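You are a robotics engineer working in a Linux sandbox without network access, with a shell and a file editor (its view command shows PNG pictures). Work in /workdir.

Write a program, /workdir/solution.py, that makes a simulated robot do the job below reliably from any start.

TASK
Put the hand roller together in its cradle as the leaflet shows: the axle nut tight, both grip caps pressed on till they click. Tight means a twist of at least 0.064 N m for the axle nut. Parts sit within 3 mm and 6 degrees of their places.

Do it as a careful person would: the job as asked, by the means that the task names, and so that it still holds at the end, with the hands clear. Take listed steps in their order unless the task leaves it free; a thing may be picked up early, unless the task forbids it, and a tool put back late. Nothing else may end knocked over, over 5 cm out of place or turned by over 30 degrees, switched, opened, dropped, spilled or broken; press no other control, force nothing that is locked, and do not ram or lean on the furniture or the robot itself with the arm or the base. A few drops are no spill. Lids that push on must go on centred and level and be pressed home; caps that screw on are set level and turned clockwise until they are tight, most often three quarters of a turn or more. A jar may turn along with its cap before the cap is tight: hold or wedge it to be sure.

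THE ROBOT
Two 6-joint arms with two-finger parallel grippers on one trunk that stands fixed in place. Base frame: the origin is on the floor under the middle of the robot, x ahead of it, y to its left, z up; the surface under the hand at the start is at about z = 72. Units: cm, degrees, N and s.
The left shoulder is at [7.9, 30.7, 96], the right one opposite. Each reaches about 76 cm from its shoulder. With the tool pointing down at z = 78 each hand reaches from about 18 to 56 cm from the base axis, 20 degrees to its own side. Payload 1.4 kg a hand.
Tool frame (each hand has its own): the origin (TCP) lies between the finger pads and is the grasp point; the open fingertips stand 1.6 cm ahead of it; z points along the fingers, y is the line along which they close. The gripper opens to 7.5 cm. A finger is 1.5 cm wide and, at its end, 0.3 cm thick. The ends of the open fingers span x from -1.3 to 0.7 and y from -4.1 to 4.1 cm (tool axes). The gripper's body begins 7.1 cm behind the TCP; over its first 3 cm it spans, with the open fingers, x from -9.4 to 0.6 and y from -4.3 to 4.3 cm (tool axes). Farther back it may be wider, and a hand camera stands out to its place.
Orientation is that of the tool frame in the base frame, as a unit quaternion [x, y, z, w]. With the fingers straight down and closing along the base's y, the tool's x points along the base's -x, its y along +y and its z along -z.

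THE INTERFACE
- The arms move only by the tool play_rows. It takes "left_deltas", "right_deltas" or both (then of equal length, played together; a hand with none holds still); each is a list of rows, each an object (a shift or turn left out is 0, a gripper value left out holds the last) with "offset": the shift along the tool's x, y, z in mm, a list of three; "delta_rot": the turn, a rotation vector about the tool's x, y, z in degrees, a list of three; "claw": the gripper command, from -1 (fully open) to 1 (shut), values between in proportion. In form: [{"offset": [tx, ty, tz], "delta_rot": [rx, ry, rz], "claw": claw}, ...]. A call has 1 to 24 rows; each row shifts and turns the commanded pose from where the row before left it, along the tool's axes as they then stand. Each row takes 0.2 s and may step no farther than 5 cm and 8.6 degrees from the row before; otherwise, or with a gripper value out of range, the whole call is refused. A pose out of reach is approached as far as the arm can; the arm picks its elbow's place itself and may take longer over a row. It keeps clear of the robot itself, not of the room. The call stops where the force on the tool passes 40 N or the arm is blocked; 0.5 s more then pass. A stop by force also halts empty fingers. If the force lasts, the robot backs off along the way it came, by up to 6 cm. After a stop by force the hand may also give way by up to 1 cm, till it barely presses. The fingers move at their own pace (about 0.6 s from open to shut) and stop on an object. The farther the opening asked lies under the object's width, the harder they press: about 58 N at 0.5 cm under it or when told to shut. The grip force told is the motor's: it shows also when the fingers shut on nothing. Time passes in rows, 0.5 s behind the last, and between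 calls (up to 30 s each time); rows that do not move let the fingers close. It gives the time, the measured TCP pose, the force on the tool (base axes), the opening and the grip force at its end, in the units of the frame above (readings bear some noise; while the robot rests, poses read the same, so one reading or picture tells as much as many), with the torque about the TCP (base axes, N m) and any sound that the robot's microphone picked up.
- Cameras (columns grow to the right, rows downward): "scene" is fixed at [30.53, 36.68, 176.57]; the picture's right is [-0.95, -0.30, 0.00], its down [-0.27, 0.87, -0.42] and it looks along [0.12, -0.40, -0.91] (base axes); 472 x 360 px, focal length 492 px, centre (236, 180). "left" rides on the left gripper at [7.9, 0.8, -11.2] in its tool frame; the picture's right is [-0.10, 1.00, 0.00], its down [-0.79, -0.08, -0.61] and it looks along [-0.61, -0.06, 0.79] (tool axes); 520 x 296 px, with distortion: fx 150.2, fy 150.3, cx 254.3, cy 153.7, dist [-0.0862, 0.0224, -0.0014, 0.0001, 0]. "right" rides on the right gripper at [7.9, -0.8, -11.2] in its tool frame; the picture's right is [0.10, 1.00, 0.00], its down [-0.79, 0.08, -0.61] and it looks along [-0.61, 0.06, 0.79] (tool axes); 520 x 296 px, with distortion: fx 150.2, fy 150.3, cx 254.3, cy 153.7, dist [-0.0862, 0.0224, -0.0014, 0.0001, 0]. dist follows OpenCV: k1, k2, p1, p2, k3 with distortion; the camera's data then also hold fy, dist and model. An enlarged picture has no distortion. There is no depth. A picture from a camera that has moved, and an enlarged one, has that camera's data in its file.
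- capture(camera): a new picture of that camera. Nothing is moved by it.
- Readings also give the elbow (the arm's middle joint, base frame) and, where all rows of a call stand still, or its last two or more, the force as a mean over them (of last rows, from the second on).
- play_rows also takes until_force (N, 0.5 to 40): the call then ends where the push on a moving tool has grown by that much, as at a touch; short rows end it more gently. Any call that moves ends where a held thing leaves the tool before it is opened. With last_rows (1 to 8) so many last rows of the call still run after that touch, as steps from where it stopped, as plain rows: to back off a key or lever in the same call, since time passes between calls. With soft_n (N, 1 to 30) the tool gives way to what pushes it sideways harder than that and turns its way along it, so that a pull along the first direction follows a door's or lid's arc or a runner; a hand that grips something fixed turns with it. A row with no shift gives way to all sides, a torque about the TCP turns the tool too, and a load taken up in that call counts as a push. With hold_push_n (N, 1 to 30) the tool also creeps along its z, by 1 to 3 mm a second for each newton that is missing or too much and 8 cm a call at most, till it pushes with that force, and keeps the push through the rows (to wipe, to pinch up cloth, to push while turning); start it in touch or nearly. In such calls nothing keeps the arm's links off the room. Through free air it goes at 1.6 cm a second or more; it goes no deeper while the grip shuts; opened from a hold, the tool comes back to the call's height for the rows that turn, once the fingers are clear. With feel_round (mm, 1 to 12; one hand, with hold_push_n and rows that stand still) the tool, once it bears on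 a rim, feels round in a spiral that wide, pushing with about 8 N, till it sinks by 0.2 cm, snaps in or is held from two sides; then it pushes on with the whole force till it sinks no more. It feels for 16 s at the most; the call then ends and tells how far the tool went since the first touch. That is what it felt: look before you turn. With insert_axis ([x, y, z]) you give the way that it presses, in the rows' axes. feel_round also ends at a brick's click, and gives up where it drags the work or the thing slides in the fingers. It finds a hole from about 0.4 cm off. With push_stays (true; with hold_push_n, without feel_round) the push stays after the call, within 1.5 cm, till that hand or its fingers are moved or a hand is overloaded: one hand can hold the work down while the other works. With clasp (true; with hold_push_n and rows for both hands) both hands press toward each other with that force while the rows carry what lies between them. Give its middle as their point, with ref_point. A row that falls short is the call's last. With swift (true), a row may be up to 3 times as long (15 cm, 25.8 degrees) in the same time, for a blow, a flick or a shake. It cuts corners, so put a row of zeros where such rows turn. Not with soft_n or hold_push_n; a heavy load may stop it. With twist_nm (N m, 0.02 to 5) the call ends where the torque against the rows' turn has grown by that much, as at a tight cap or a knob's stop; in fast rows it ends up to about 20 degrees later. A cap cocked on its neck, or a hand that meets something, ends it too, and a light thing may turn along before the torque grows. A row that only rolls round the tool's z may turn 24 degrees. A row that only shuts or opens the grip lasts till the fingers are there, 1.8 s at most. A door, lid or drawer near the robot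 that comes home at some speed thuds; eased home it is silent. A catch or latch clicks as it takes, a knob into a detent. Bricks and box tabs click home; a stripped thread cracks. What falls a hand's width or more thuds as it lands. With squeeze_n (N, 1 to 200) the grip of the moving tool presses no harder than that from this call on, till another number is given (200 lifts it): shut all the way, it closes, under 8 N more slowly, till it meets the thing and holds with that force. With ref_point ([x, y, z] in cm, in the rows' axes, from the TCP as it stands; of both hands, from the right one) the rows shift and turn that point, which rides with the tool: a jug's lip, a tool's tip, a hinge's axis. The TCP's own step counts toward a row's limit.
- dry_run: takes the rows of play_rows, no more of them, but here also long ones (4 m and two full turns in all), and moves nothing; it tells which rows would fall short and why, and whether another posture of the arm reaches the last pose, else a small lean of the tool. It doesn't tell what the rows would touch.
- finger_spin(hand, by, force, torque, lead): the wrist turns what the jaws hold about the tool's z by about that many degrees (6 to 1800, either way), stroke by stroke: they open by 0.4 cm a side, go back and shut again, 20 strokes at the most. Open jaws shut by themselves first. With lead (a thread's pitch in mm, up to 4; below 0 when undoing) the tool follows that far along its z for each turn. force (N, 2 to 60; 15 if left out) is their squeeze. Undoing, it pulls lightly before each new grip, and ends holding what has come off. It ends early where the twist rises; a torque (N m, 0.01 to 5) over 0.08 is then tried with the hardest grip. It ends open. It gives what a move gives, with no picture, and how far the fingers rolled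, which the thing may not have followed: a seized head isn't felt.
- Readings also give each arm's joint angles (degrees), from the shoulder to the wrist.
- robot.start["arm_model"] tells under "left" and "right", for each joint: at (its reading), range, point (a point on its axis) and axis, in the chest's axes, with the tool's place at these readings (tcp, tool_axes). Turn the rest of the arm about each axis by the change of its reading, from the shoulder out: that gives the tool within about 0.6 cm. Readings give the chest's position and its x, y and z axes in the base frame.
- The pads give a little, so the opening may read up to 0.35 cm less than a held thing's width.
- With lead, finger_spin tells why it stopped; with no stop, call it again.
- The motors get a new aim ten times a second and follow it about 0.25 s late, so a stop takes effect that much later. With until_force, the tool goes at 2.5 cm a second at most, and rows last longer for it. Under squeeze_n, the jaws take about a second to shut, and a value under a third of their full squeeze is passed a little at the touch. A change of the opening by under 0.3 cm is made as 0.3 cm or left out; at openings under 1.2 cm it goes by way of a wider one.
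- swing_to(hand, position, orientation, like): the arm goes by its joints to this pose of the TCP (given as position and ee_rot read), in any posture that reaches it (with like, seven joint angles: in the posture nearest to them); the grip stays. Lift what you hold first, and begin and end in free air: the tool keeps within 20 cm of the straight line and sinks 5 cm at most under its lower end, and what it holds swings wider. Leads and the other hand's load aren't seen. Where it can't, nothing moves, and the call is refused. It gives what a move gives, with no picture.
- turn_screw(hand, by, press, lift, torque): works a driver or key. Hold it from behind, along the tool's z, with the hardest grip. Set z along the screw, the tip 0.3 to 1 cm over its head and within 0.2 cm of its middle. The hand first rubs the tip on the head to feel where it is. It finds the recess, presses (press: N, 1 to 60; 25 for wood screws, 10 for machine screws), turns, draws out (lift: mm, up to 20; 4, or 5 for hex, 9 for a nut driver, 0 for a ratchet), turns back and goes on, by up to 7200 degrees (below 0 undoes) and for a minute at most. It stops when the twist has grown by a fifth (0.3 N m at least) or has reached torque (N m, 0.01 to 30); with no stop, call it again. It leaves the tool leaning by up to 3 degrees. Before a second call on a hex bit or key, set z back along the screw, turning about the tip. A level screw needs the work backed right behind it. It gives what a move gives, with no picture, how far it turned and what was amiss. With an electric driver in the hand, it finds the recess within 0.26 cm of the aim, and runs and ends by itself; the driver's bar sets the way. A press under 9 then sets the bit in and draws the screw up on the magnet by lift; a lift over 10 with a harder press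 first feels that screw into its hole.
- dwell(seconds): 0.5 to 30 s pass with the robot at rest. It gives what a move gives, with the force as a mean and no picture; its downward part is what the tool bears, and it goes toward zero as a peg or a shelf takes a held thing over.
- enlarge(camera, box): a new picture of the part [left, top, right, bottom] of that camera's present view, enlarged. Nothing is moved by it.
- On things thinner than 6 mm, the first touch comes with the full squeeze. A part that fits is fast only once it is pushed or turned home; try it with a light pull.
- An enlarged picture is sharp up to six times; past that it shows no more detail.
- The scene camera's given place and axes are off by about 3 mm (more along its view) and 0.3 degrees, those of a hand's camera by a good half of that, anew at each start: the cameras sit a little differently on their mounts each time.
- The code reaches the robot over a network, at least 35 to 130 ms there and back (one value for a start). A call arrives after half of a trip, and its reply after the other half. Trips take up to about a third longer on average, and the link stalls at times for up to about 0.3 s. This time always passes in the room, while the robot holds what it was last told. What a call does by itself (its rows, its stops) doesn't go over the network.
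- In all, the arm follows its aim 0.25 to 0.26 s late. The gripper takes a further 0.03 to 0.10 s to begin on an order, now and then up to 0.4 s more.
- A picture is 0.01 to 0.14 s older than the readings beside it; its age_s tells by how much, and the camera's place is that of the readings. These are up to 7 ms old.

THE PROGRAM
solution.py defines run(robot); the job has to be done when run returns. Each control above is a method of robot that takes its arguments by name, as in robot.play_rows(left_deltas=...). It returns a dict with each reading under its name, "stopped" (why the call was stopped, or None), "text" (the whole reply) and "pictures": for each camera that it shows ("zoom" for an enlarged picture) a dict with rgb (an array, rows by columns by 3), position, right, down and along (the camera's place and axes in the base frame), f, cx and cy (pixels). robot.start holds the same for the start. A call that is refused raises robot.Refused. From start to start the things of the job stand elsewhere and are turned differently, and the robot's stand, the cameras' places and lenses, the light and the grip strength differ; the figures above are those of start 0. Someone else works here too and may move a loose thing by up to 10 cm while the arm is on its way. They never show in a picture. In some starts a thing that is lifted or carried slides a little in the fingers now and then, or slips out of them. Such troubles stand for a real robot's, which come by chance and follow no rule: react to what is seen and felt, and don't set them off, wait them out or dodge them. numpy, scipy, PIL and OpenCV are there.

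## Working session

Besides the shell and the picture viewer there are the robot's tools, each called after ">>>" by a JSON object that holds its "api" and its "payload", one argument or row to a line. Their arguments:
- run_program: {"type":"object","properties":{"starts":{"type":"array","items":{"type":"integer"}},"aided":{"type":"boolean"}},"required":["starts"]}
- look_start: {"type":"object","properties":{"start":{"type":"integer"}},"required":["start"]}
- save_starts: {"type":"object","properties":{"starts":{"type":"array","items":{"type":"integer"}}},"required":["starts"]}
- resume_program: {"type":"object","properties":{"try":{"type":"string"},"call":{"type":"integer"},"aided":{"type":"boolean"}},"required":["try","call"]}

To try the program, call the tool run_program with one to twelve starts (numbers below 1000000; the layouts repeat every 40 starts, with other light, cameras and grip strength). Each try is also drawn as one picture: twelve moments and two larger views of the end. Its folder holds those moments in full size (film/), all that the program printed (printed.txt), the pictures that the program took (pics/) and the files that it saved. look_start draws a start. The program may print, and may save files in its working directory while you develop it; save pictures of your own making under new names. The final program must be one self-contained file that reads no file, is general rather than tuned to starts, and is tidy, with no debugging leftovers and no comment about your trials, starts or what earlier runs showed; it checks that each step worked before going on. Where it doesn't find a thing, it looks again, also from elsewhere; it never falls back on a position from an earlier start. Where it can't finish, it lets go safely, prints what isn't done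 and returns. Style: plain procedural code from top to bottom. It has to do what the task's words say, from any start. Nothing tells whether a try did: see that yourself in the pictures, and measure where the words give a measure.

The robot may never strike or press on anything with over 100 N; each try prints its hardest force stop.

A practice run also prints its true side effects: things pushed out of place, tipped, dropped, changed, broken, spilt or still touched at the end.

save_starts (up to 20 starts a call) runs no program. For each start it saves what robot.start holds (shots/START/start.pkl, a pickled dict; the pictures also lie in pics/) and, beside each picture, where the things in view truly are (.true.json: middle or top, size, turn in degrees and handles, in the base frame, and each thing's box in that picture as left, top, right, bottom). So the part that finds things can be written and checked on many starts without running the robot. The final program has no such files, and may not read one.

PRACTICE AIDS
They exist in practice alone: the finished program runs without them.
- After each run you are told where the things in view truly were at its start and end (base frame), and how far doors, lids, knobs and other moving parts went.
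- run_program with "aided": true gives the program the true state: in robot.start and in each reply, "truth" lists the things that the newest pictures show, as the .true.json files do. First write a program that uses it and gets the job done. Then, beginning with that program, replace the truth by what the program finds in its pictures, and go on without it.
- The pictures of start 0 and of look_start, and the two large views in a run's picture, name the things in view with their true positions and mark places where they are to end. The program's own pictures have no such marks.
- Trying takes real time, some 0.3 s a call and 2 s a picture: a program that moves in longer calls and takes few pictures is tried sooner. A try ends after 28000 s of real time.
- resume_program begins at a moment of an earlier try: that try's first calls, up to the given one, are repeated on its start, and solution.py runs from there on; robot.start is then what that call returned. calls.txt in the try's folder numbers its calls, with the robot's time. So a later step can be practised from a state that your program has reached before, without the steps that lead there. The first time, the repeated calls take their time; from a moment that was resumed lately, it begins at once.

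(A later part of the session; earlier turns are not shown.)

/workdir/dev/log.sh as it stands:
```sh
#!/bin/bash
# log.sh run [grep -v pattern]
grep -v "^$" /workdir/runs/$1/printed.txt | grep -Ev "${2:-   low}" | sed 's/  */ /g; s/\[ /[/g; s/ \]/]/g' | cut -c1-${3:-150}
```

>>> {"api": "run_program", "payload": {
  "starts": [1],
  "aided": true
}}

```text
start 1: the program ran to its end; ended at 471 s after 508 calls; force stops 0; side effects: none; picture: runs/013_start1/film.png
truly, at the start (base frame, cm): nylon bush middle [51.7, 24.2, 73.3], turned 124.0 degrees; roller core middle [32.5, 14.5, 76.1], turned -86.0 degrees; rubber sleeve middle [44.0, 13.7, 76.1], turned -171.0 degrees; nylon bush middle [51.0, 32.0, 73.3], turned 90.0 degrees; wooden grip middle [42.4, -18.8, 73.7], turned 99.0 degrees; side arm middle [31.3, -3.3, 74.3], turned -76.0 degrees; axle nut middle [45.3, -28.3, 73.1], turned 90.0 degrees; grip cap middle [43.5, 1.1, 73.2], turned 73.0 degrees; grip cap middle [45.2, 7.2, 73.2], turned 141.0 degrees; project board middle [47.5, 8.0, 74.3], turned -90.0 degrees; roller frame middle [53.0, 6.3, 77.7], turned -90.0 degrees
truly, at the end (base frame, cm): nylon bush middle [53.2, 13.9, 73.8], turned 145.0 degrees; roller core middle [53.6, 13.9, 77.2], turned 165.0 degrees; rubber sleeve middle [65.5, 19.9, 74.3], turned -146.0 degrees; nylon bush middle [45.1, 15.5, 73.6], turned 36.0 degrees; wooden grip middle [52.5, 2.9, 80.1], turned 87.0 degrees; side arm middle [53.1, 6.7, 82.2], turned -82.0 degrees; axle nut middle [45.3, -28.3, 73.1], turned 90.0 degrees; grip cap middle [43.5, 1.1, 73.2], turned 73.0 degrees; grip cap middle [45.2, 7.2, 73.2], turned 141.0 degrees; roller frame middle [52.5, 6.2, 77.9], turned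 -98.0 degrees; project board middle [47.5, 8.0, 74.3], turned -90.0 degrees; hand roller leaflet middle [78.4, 19.2, 85.3], turned -81.0 degrees
[ 0.6   0.67  0.57 -0.06  0.01  0.02] [-0.5  0.5  0.8]
  409 shut 1.74 33.20 [-1.3  1.8  0.1]
  409 in fingers 0.84 [ 1.92  0.51  0.28 -0.    0.01 -0.16] [ 4.06  0.08 -0.02]
  412 hold 0.83 [ 0.18  0.12 -0.16] [-0.05  0.05 -0.03] 1.74
  417 hold 0.82 [ 0.34  0.13 -0.48] [-0.05  0.03 -0.04] 1.74
  418    low 4.29 lag 0.00 [ 1.29 -3.15  1.46 -3.48  1.34 -3.48] [-5.5  0.   2.1]
  419    low 3.63 lag 0.53 [ 2.56 -2.5   3.   -2.93  2.98 -2.93] [-4.6  1.   0.6]
  420    low 3.55 lag 0.83 [ 2.75 -4.07  3.06 -4.8   2.88 -4.79] [-3.9  2.1 -0.7]
  420    low 3.26 lag 0.86 [ 2.86 -1.46  3.28 -2.15  3.25 -2.14] [-11.3   2.6   1.4]
  421    low 2.69 lag 1.00 [ 2.34 -1.26  2.6  -1.88  2.57 -1.87] [ 4.9 -1.4  1. ]
  422    low 2.22 lag 1.02 [ 1.95 -0.91  2.27 -1.47  2.26 -1.46] [-3.1  1.5  1.9]
  433 gate 1.50 False True [0.09 0.02]
  443 gate 1.50 True True [0.06 0.09]
  444    low 1.72 lag 0.18 [-0.32  0.27 -0.35  0.14 -0.34  0.14] [1.4 1.5 3.6]
  445    low 1.70 lag 0.33 [-0.28  0.29 -0.34  0.16 -0.36  0.16] [4.9 0.6 1.9]
  446    low 1.65 lag 0.47 [-0.27  0.34 -0.37  0.21 -0.43  0.21] [ 6.  -0.9  4.9]
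  447    low 1.59 lag 0.64 [-0.19  0.38  0.07  0.25  0.27  0.25] [4.8 0.2 3.6]
  447    low 1.56 lag 0.82 [-0.19  0.38  0.07  0.25  0.27  0.25] [ 3.7 -0.3  3.8]
  448    low 1.54 lag 0.89 [-0.12  0.83 -0.09  0.79 -0.12  0.79] [-3.8  1.   3.7]
  449    low 1.41 lag 1.12 [-0.14  0.61 -0.03  0.53 -0.02  0.53] [3.5 0.9 4.3]
  449 through False
  450    low 1.44 lag 0.50 [-0.14  0.56  0.04  0.47  0.11  0.47] [-1.1  1.7  6.6]
  450 blocked
  451 hold 0.18 [-0.76 -0.49 -1.14] [ 0.42 -0.81  0.47] 1.74
  452    low 1.47 lag 0.54 [-0.09  0.42  0.11  0.33  0.2   0.33] [1.  1.4 3.2]
  452    low 1.40 lag 1.11 [0.11 0.32 0.31 0.23 0.4  0.23] [0.7 1.  4.9]
  452 blocked
  454 hold 0.20 [-0.85  0.12  0.48] [ 0.14 -0.46  0.09] 1.74
  454    low 1.45 lag 0.54 [-0.23  0.56 -0.14  0.47 -0.15  0.47] [-6.6  2.3  3.6]
  455    low 1.39 lag 1.05 [-0.39  0.43 -0.2   0.34 -0.11  0.34] [ 4.4 -0.5  5.3]
  455 blocked
  456 hold 0.20 [-0.8  -0.05  0.24] [ 0.14 -0.53 -0.03] 1.74
  457    low 1.43 lag 0.51 [-0.38  0.76 -0.25  0.81 -0.02  0.82] [-2.5  2.2  3.4]
  458    low 1.33 lag 1.06 [0.19 0.77 0.2  0.87 0.27 0.87] [-3.7  2.2  6.1]
  458 blocked
  459 hold 0.30 [-4.27  0.53 -1.91] [-0.27 -3.62 -0.56] 1.74
  470 frame 0.38 [5.13 5.94 0.36] tilt 0.7 yaw -89.4 [ 5.23  5.89 10.36] [ 5.35 -8.69  7.08]
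  470 seated arm 0.14 [-0.02  0.22  5.41] tilt 0.9 yaw -1.1
```

```bash
cd /workdir; ls; ls src dev runs; wc -l src/*.py dev/*.py solution.py; cat solution.py; dev/log.sh 013_start1 | head -150
```

```text
dev
pics
runs
shots
solution.py
src
start0
dev:
__pycache__
base.py
fit_006_start0.pkl
fit_006_start1.pkl
grid.py
kin.py
kin0.py
lib.py
log.sh
ortho9.npy
plot.py
sheet.py
sim.py
t1.py
t_grid.py
t_model.py
truth.py
view.py

runs:
002_start1
003_start0
004_start0
005_start9
006_start0
006_start1
007_start1
008_start1
009_start1
010_start1
011_start0
011_start1
011_start10
011_start13
011_start14
011_start15
011_start17
011_start2
011_start4
011_start41
011_start44
011_start5
012_start1
013_start1

src:
a_head.py
b_arm.py
c_grid.py
d_shapes.py
e_move.py
f_plan.py
g_look.py
h_hands.py
   90 src/a_head.py
  174 src/b_arm.py
  189 src/c_grid.py
  249 src/d_shapes.py
  153 src/e_move.py
  104 src/f_plan.py
   77 src/g_look.py
  102 src/h_hands.py
   44 dev/base.py
  133 dev/grid.py
   53 dev/kin.py
   16 dev/kin0.py
   63 dev/lib.py
   17 dev/plot.py
   13 dev/sheet.py
   31 dev/sim.py
    7 dev/t1.py
   20 dev/t_grid.py
   43 dev/t_model.py
   12 dev/truth.py
   10 dev/view.py
   31 solution.py
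 1631 total
import sys; sys.path.insert(0,'/workdir/dev')
from sim import *
import os,traceback
START=int(os.getcwd().split('start')[-1])
HOLES={'lower bush':[(0,0,0)],'core':[(0,0,0)],'sleeve':[(0,0,0)],'upper bush':[(0,0,1.5)],'grip':[(-3.4,0,0),(3.4,0,0)],'arm':[(0,0,3.1),(7.8,0,0),(14.6,0,0)],'nut':[(0,0,0)],'near cap':[(0,0,0)],'far cap':[(0,0,0)]}
GATES={'lower bush':[9.9],'core':[9.2,0.8],'sleeve':[7.0],'upper bush':[3.0],'grip':[3.4],'arm':[1.5],'nut':[1.2]}
def main(robot):
    boot(robot)
    things.update(things_from(truth(START%40),np.r_[BOARD[START%40],72.6])); things['frame']=dict(kind='frame',T=FRAME); things['fixtures']=dict(kind='fixtures',T=np.eye(4))
    def inspect(name):
        views=two_views(corners_of('frame'),24)
        T,share,cov=refit('frame',views,0.1,0.5); dbg('frame',share,show(T),carry(T,[0,0,10]),carry(T,[14.6,0,6.8]))
        things['frame']['T']=T
        if name:
            T,share,cov=refit(name,views,0.2,2,0.3); dbg('seated',name,share,show(inverse(things['frame']['T'])@T)); things[name]['T']=T
    inspect(None)
    for n in list(SEAT)[:6]:
        stop=2.4 if n=='lower bush' else 0.1
        p=plan_carry(n,things[n]['T'],shifted(things['frame']['T']@SEAT[n],stop*UP),GATES[n][0]+1.6-stop)
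        dbg('PLAN',n,p['hand'],desc(p['start']@p['grasp']),desc(p['end']@p['grasp']))
        pick_up(n,p)
        seat=shifted(p['end'],-stop*UP)
        holes=carry(inverse(seat)@things['frame']['T']@SEAT[n],HOLES[n])
        put_on(p['hand'],seat,holes,GATES[n],stop)
        let_go(p['hand'],p['width'],max(2.5,11.5-tool(p['hand'])[2,3]))
        things[n]['T']=seat
        inspect(n)
def run(robot):
    try: main(robot)
    except Exception: traceback.print_exc(file=sys.stdout)
    save(); print('\n'*40)
 5 mount True [0.09 1.13 -1.21]
 10 mount True [0.63 -0.19 0.19]
origin [47.35 8.55 72.6]
 22 frame 0.84 [5.46 6. 0.06] tilt 0.2 yaw -89.9 [5.45 5.97 10.06] [5.48 -8.62 6.82]
 22 PLAN lower bush left dir [-0.06 -0.12 -0.99] x64 dir [0. -0.13 -0.99] x90
 30 hover lower bush 0.88 [-0.15 -0.2 0.48 0.02 -0.03 -0.]
 38 at grasp [0.33 0.09 0.39 -0.01 -0. 0.04] [-1. -0.7 -0.4]
 41 shut 1.56 12.30 [-1.1 0.1 -0.2]
 41 in fingers 0.93 [1.23 -1.07 0.17 -0.02 0.03 -0.] [0.02 0.01 2.21]
 44 hold 0.93 [-0.04 -0.08 0.1] [0.11 -0.05 0.01] 1.56
 48 hold 0.88 [0.06 -0.06 -0.04] [0.11 -0.08 0.01] 1.56
 58 gate 9.90 True True [0.06 0.06]
 64 through False
 65 blocked
 66 hold 0.90 [-0.03 -0.06 0.02] [0.05 -0.33 0.01] 1.56
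 69 blocked
 70 hold 0.91 [-0.04 -0.08 -0.03] [0.37 -0.05 0.05] 1.56
 92 frame 0.82 [5.42 6.06 0.08] tilt 0.3 yaw -89.5 [5.39 6.01 10.08] [5.52 -8.57 6.82]
 92 seated lower bush 0.88 [0. -0.02 0.24] tilt 0.7 yaw 179.7
 92 PLAN core left dir [-0.23 0.11 -0.97] x-26 dir [0.17 0.2 -0.96] x-130
 98 hover core 0.97 [-0.29 -0.35 0.13 0. -0.01 -0.]
 102 at grasp [-0.77 -0.35 -0.4 0.02 0.03 -0.02] [0.9 0.3 0.9]
 104 shut 2.47 10.80 [0.3 0.3 1.2]
 104 in fingers 0.91 [-0.07 0.29 -0.06 -0.05 0.01 -0.] [-1.62 -0.06 6.36]
 106 hold 0.83 [-0.15 0. 0.19] [-0.02 -0.04 -0.01] 2.47
 112 hold 0.83 [0.13 0.05 -0.25] [0.04 -0.1 0.01] 2.47
 120 gate 9.20 True True [0.06 0.02]
 126 through True
 137 gate 0.80 True True [0.04 0.13]
 142 through True
 155 frame 0.80 [5.41 6.06 0.09] tilt 0.4 yaw -89.5 [5.39 6. 10.09] [5.53 -8.58 6.8]
 155 seated core 0.90 [-0. 0.07 0.91] tilt 0.4 yaw -40.1
 155 PLAN sleeve left dir [-0.04 0.26 -0.97] x-81 dir [0. -0.25 -0.97] x90
 161 hover sleeve 0.83 [-0.32 0.07 -0.01 0.03 0.03 -0.]
 166 at grasp [-0.23 -0.91 -0.54 -0.01 -0.01 -0.04] [-1.3 0.7 0.7]
 169 shut 3.46 5.90 [-1. 1. 0.9]
 169 in fingers 0.50 [0.89 0.08 -0.05 0.02 -0.01 -0.] [-1.62 0.15 6.29]
 171 hold 0.51 [-0.32 -0.06 0.6] [-0.27 0.14 -0.07] 3.46
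 179 hold 0.38 [1.64 -0.18 2.81] [0.55 4.72 0.08] 3.46
 196 gate 7.00 False True [0.52 0.05]
 207 gate 7.00 False True [0.1 0.01]
 210 gate 7.00 True True [0.02 0.01]
 215 through False
 217 blocked
 218 hold 0.17 [-0.54 -0.12 -0.42] [0.19 1.21 0.03] 3.12
 219 blocked
 220 hold 0.20 [0.57 -0.21 -0.32] [0.03 0.58 0.01] 3.12
 222 blocked
 223 hold 0.20 [0.39 -0.33 -0.11] [0.26 0.52 0.04] 3.12
 225 blocked
 226 hold 0.24 [-0.05 -0.36 0.15] [0.54 0.16 0.08] 3.12
 239 frame 0.51 [5.3 6.07 0.15] tilt 0.2 yaw -89.4 [5.3 6.04 10.15] [5.46 -8.55 6.91]
 239 seated sleeve 0.17 [0.02 0.33 0.83] tilt 2.0 yaw 179.9
 239 PLAN upper bush left dir [-0.07 -0.11 -0.99] x60 dir [0.08 0.1 -0.99] x-129
 246 hover upper bush 0.97 [-0.15 -0.17 0.51 0.04 -0.04 0.]
 251 at grasp [0.34 -0.64 0.57 0.02 -0.01 -0.04] [3. 1.2 -0.2]
 254 shut 2.83 14.30 [0.7 0.7 -0.5]
 254 in fingers 0.99 [1.06 -0.37 0.08 0.01 0.08 0.] [-0.13 0.01 1.11]
 256 hold 0.99 [-0.05 0.02 0.1] [-0.2 0.01 -0.03] 2.83
 265 hold 0.76 [-0.1 0.02 -0.53] [-0.09 0.83 -0.02] 2.81
 273 gate 3.00 True True [0.09 0.02]
 280 gate 3.00 True True [0.06 0.03]
 283 through True
 284 blocked
 286 hold 0.75 [0.45 -0.1 -0.06] [0.36 3.86 -0.01] 2.81
 288 blocked
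 289 hold 0.76 [0.55 -0.03 -0.16] [0.27 4.64 -0.03] 2.81
 291 blocked
 292 hold 0.75 [0.07 -0.03 -0.05] [0.26 0.26 0.01] 2.81
 294 blocked
 295 hold 0.73 [0.35 -0.01 -0.2] [0.21 2.62 -0.02] 2.81
 307 frame 0.50 [5.31 6.05 0.12] tilt 0.1 yaw -89.5 [5.33 6.07 10.12] [5.46 -8.54 6.95]
 307 seated upper bush 0.21 [0.06 0.07 8.81] tilt 179.1 yaw 140.1
 307 PLAN grip left dir [0.1 -0.6 -0.79] x-81 dir [0. -0.61 -0.79] x-89
 314 hover grip 0.95 [-0.39 -0.2 0.05 -0.01 0.08 -0.03]
 325 at grasp [-0.12 0.34 0.63 -0.02 0.02 -0.01] [-8.9 8. 0.7]
 328 shut 2.55 22.20 [0.9 -1. 0.2]
 328 in fingers 0.92 [-0.07 -0.35 -0.02 -0.01 0.03 0.] [-0.51 -0. 2.91]
 330 hold 0.90 [-0.02 0.03 0.02] [-0.24 0.03 0.25] 2.55
 335 hold 0.97 [-0.04 0.03 0.03] [-0.28 -0. 0.32] 2.55
 350 gate 3.40 False True [0.14 0.19]
 358 gate 3.40 True True [0.09 0.06]
 364 gate 3.40 True True [0.06 0.02]
 372 through False
 372 blocked
 373 hold 0.22 [-0.65 -0.79 -1.24] [0.51 -2.66 1.09] 2.55
 375 blocked
 376 hold 0.46 [-1.97 0.57 -0.79] [-0.17 -4.59 -0.73] 2.55
 378 blocked
 379 hold 0.74 [0.04 0.11 0.55] [0.04 -1.96 0.11] 2.55
 380 blocked
 382 hold 0.93 [0.53 0.03 -0.48] [-0.19 -0.62 0.1] 2.55
 393 frame 0.27 [5.2 6.03 0.31] tilt 0.5 yaw -89.5 [5.25 5.97 10.31] [5.35 -8.61 7.02]
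 393 seated grip 0.28 [11.26 0.02 3.47] tilt 1.4 yaw 2.7
 393 PLAN arm left dir [0.12 -0.49 -0.87] x-76 dir [-0. -0.49 -0.87] x-89
 400 hover arm 0.93 [0.79 0.25 0.37 0.04 -0.1 -0.09]
 407 at grasp [0.6 0.67 0.57 -0.06 0.01 0.02] [-0.5 0.5 0.8]
 409 shut 1.74 33.20 [-1.3 1.8 0.1]
 409 in fingers 0.84 [1.92 0.51 0.28 -0. 0.01 -0.16] [4.06 0.08 -0.02]
 412 hold 0.83 [0.18 0.12 -0.16] [-0.05 0.05 -0.03] 1.74
 417 hold 0.82 [0.34 0.13 -0.48] [-0.05 0.03 -0.04] 1.74
 433 gate 1.50 False True [0.09 0.02]
 443 gate 1.50 True True [0.06 0.09]
 449 through False
 450 blocked
 451 hold 0.18 [-0.76 -0.49 -1.14] [0.42 -0.81 0.47] 1.74
 452 blocked
 454 hold 0.20 [-0.85 0.12 0.48] [0.14 -0.46 0.09] 1.74
 455 blocked
 456 hold 0.20 [-0.8 -0.05 0.24] [0.14 -0.53 -0.03] 1.74
 458 blocked
 459 hold 0.30 [-4.27 0.53 -1.91] [-0.27 -3.62 -0.56] 1.74
 470 frame 0.38 [5.13 5.94 0.36] tilt 0.7 yaw -89.4 [5.23 5.89 10.36] [5.35 -8.69 7.08]
 470 seated arm 0.14 [-0.02 0.22 5.41] tilt 0.9 yaw -1.1
```

```bash
cd /workdir; cat src/a_head.py src/b_arm.py
```

```text
"""Puts the hand roller together in its cradle.

All places are in the mat's frame: origin in the middle of the mat's top, axes
along those of the robot's base, lengths in cm.  Poses are 4 x 4 matrices.
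The hand cameras find their own pose from the grid printed on the mat, and
each such fix refines a model of how the arms differ from their readings.
"""
import cv2
import numpy as np
from scipy.ndimage import gaussian_filter1d
from scipy.spatial import ConvexHull

HANDS = ("left", "right")
UP = np.array([0.0, 0.0, 1.0])
MAT_HALF = np.array([16.5, 39.0])
MAT_HEIGHT = 72.6
TABLE = -0.6

world = {}
arms = {}
things = {}


class Trouble(Exception):
    """A step that did not work."""


# ---------------------------------------------------------------- poses

def unit(v):
    v = np.asarray(v, float)
    return v / np.maximum(np.linalg.norm(v, axis=-1, keepdims=True), 1e-12)


def rot(vector):
    return cv2.Rodrigues(np.asarray(vector, float))[0]


def rotvec(R):
    return cv2.Rodrigues(np.array(R[:3, :3], float))[0].ravel()


def pose(p=(0, 0, 0), R=np.eye(3)):
    T = np.eye(4)
    T[:3, :3], T[:3, 3] = R, p
    return T


def inverse(T):
    return pose(-T[:3, :3].T @ T[:3, 3], T[:3, :3].T)


def carry(T, points):
    return np.asarray(points, float) @ T[:3, :3].T + T[:3, 3]


def shifted(T, offset):
    return pose(T[:3, 3] + offset, T[:3, :3])


def twisted(T, twist, pivot=None):
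    """T turned about the pivot (its origin if none) by twist[3:], then shifted by twist[:3]."""
    pivot = T[:3, 3] if pivot is None else pivot
    R = rot(twist[3:])
    return pose(pivot + R @ (T[:3, 3] - pivot) + twist[:3], R @ T[:3, :3])


def twist_between(A, B, pivot=None):
    pivot = A[:3, 3] if pivot is None else pivot
    D = B @ inverse(A)
    return np.r_[carry(D, pivot) - pivot, rotvec(D)]


def turn(axis, degrees):
    return rot(np.eye(3)["xyz".index(axis)] * np.radians(degrees))


def facing(azimuth, pitch=0.0, lean=0.0):
    """Tool axes: fingers down, swung towards the azimuth by pitch and sideways by lean."""
    return turn("z", azimuth) @ turn("x", lean) @ turn("y", 180 - pitch)


def angle_between(a, b):
    return np.degrees(np.arccos(np.clip(unit(a) @ unit(b), -1, 1)))


def heading(v):
    return np.degrees(np.arctan2(v[1], v[0]))


# ---------------------------------------------------------------- arm kinematics

UPPER_ARM, FOREARM, WRIST_LINK, SHOULDER_OUT = 26.4, 25.225, 7.4, 2.0
WRIST_IN_TOOL = np.array([-4.4, 0.0, -16.633])
ELBOW_STRAIGHT = np.radians(13.77)
JOINT_LOW = np.radians([-140, -86, 14, -87, -86, -117])
JOINT_HIGH = np.radians([140, 116, 173, 87, 86, 117])


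def arm_base(hand):
    return np.array([6.0, 30.0 if hand == "left" else -30.0, 96.0]) - world["origin"]


def joints_for(hand, T):
    """Joint angles for tool poses of any leading shape, and the reach left to spare."""
    R, z = T[..., :3, :3], T[..., :3, 2]
    wrist = T[..., :3, 3] + R @ WRIST_IN_TOOL - arm_base(hand)
    yaw = np.arctan2(wrist[..., 1], wrist[..., 0])
    out = np.stack([np.cos(yaw), np.sin(yaw), 0 * yaw], -1)
    side = np.arcsin(np.clip(np.sum(z * np.cross(UP, out), -1), -1, 1))
    dip = np.arctan2(np.sum(z * out, -1), z[..., 2]) % (2 * np.pi)
    u = np.sum(wrist * out, -1) - SHOULDER_OUT - WRIST_LINK * np.sin(dip)
    v = wrist[..., 2] - WRIST_LINK * np.cos(dip)
    span = np.hypot(u, v)
    bend = np.arccos(np.clip((span ** 2 - UPPER_ARM ** 2 - FOREARM ** 2) / (2 * UPPER_ARM * FOREARM), -1, 1))
    shoulder = np.arctan2(u, v) - np.arctan2(FOREARM * np.sin(bend), UPPER_ARM + FOREARM * np.cos(bend))
    elbow = bend + ELBOW_STRAIGHT
    x0 = out * np.cos(dip)[..., None] - UP * np.sin(dip)[..., None]
    roll = np.arctan2(np.sum(R[..., 0] * np.cross(z, x0), -1), np.sum(R[..., 0] * x0, -1))
    return np.stack([yaw, shoulder, elbow, dip - shoulder - elbow, side, roll], -1), UPPER_ARM + FOREARM - span


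def chain(hand, q):
    """Tool pose for joint angles, with a point on each joint's axis and that axis."""
    out = np.array([np.cos(q[0]), np.sin(q[0]), 0.0])
    across = np.cross(UP, out)
    dip = q[1] + q[2] + q[3]
    points = [arm_base(hand), arm_base(hand) + SHOULDER_OUT * out]
    for length, angle in ((UPPER_ARM, q[1]), (FOREARM, q[1] + q[2] - ELBOW_STRAIGHT), (WRIST_LINK, dip)):
        points.append(points[-1] + length * (np.sin(angle) * out + np.cos(angle) * UP))
    x0 = out * np.cos(dip) - UP * np.sin(dip)
    z = np.cos(q[4]) * (np.sin(dip) * out + np.cos(dip) * UP) + np.sin(q[4]) * across
    x = np.cos(q[5]) * x0 + np.sin(q[5]) * np.cross(z, x0)
    R = np.c_[x, np.cross(z, x), z]
    axes = np.array([UP, across, across, across, -x0, z])
    return pose(points[-1] - R @ WRIST_IN_TOOL, R), np.array(points + points[-1:]), axes


def room_left(hand, T):
    """How far inside the arm's limits poses lie, roughly in cm; below zero is out of reach."""
    q, spare = joints_for(hand, T)
    return np.minimum(spare, 15 * np.minimum(q - JOINT_LOW, JOINT_HIGH - q).min(-1))


# ---------------------------------------------------------------- how the arm differs from its readings
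# The model's terms: joint offsets, sag of four joints, play of the first joint,
# a shift of the base, and a rest that fades as the arm moves on.

MODEL_MEAN = np.r_[np.zeros(6), np.radians([0.35, 0.1, 0.8, 2.8]), np.radians(-0.12), np.zeros(9)]
MODEL_SPREAD = np.r_[np.radians([1, 1.5, 1.5, 1.5, 1.5, 3]), np.radians([0.4, 0.5, 0.7, 0.7]), np.radians(0.04),
                     0.5, 0.5, 0.15, 0.06, 0.08, 0.06, np.radians([0.2, 0.15, 0.12])]
REST = slice(14, 20)


def model_terms(hand, read):
    T, points, axes = chain(hand, joints_for(hand, read)[0])
    J = np.r_[np.cross(axes, T[:3, 3] - points).T, axes.T]
    weight_at = points[4] + 8 * T[:3, 2]
    load = np.sum(axes * np.cross(weight_at - points, -UP), 1) / 30
    return np.c_[J, J[:, 1:5] * load[1:5], J[:, 0] * arms[hand]["play"], np.eye(6, 3), np.eye(6)]


def true_of(hand, read):
    return twisted(read, model_terms(hand, read) @ arms[hand]["model"])


def read_of(hand, true):
    read = true
    for _ in range(4):
        read = twisted(read, twist_between(true_of(hand, read), true, read[:3, 3]))
    return read


def tool(hand):
    """Where the tool truly is."""
    return true_of(hand, arms[hand]["read"])


def update_model(hand, A, residual, noise):
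    arm = arms[hand]
    gain = arm["cov"] @ A.T @ np.linalg.inv(A @ arm["cov"] @ A.T + noise)
    arm["model"] = arm["model"] + gain @ residual
    cov = arm["cov"] - gain @ A @ arm["cov"]
    arm["cov"] = (cov + cov.T) / 2


def fade_rest(hand, moved):
    arm = arms[hand]
    keep = np.ones(len(MODEL_MEAN))
    keep[REST] = np.exp(-moved / 12)
    arm["model"] = arm["model"] * keep
    arm["cov"] = arm["cov"] * np.outer(keep, keep) + np.diag((1 - keep ** 2) * MODEL_SPREAD ** 2)


# ---------------------------------------------------------------- moving

def read_pose(reply, hand):
    x, y, z, w = unit(reply[hand + "_ee_rot"])
    R = rot(unit([x, y, z]) * 2 * np.arctan2(np.linalg.norm([x, y, z]), w))
    return pose(np.array(reply[hand + "_position"]) - world["origin"], R)


def take_in(reply):
    world["reply"] = {**world.get("reply", {}), **reply}
    for hand in HANDS:
        if hand + "_position" in reply:
            arm, read = arms[hand], read_pose(reply, hand)
            step = twist_between(arm["read"], read)
            swing = joints_for(hand, read)[0][0] - joints_for(hand, arm["read"])[0][0]
            arm["play"] = np.clip(arm["play"] + swing / np.radians(0.12), -1, 1)
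            fade_rest(hand, np.linalg.norm(step[:3]) + 15 * np.linalg.norm(step[3:]))
            arm.update(read=read, width=reply[hand + "_grip_width"], force=np.array(reply[hand + "_contact_force"]))
    return reply


def camera_pose(picture):
    u, _, vt = np.linalg.svd(np.c_[picture["right"], picture["down"], picture["along"]])
    return pose(np.array(picture["position"]) - world["origin"], u @ vt)


def wake(robot):
    world.update(robot=robot, origin=np.array([0.0, 0.0, MAT_HEIGHT]), dice=np.random.default_rng(0))
    for hand in HANDS:
        read, picture = read_pose(robot.start, hand), robot.start["pictures"][hand]
        arms[hand] = dict(read=read, play=0.0, model=MODEL_MEAN.copy(), cov=np.diag(MODEL_SPREAD ** 2),
                          mount=inverse(read) @ camera_pose(picture), size=np.array(picture["rgb"].shape[1::-1]),
                          lens=(picture["f"], np.array([picture["cx"], picture["cy"]])), held=None, parked=True)
    take_in(robot.start)


def play(hand, path, claw=None, **options):
    """Runs through poses as the arm reads them, one row each, starting from its present reading."""
    last = arms[hand]["read"]
    for first in range(0, len(path), 24):
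        rows = []
        for T in path[first:first + 24]:
            step, last = inverse(last) @ T, T
            rows.append({"offset": (10 * step[:3, 3]).tolist(), "delta_rot": np.degrees(rotvec(step)).tolist()})
        if claw is not None:
            rows[0]["claw"] = float(claw)
        reply = take_in(world["robot"].play_rows(**{hand + "_deltas": rows}, **options))
        if reply["stopped"]:
            break
    return reply


def line(A, B, step=2.0, degrees=6.0):
    twist = twist_between(A, B)
    n = int(np.ceil(max(np.linalg.norm(twist[:3]) / step, np.degrees(np.linalg.norm(twist[3:])) / degrees, 1)))
    return [twisted(A, twist * k / n) for k in range(1, n + 1)]


def sweep(hand, A, B):
    """The way from A to B by the joints, in steps that one row may take."""
    qa, qb = joints_for(hand, A)[0], joints_for(hand, B)[0]
    fine = [chain(hand, qa + (qb - qa) * s)[0] for s in np.linspace(0, 1, 9)]
    pace = max(max(np.linalg.norm(t[:3]) / 2.5, np.degrees(np.linalg.norm(t[3:])) / 7)
               for t in map(twist_between, fine, fine[1:]))
    n = int(np.ceil(max(8 * pace, 1)))
    return [chain(hand, qa + (qb - qa) * k / n)[0] for k in range(1, n + 1)]


def within_limits(hand, q):
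    return chain(hand, np.clip(q, JOINT_LOW + 0.05, JOINT_HIGH - 0.03))[0]
```

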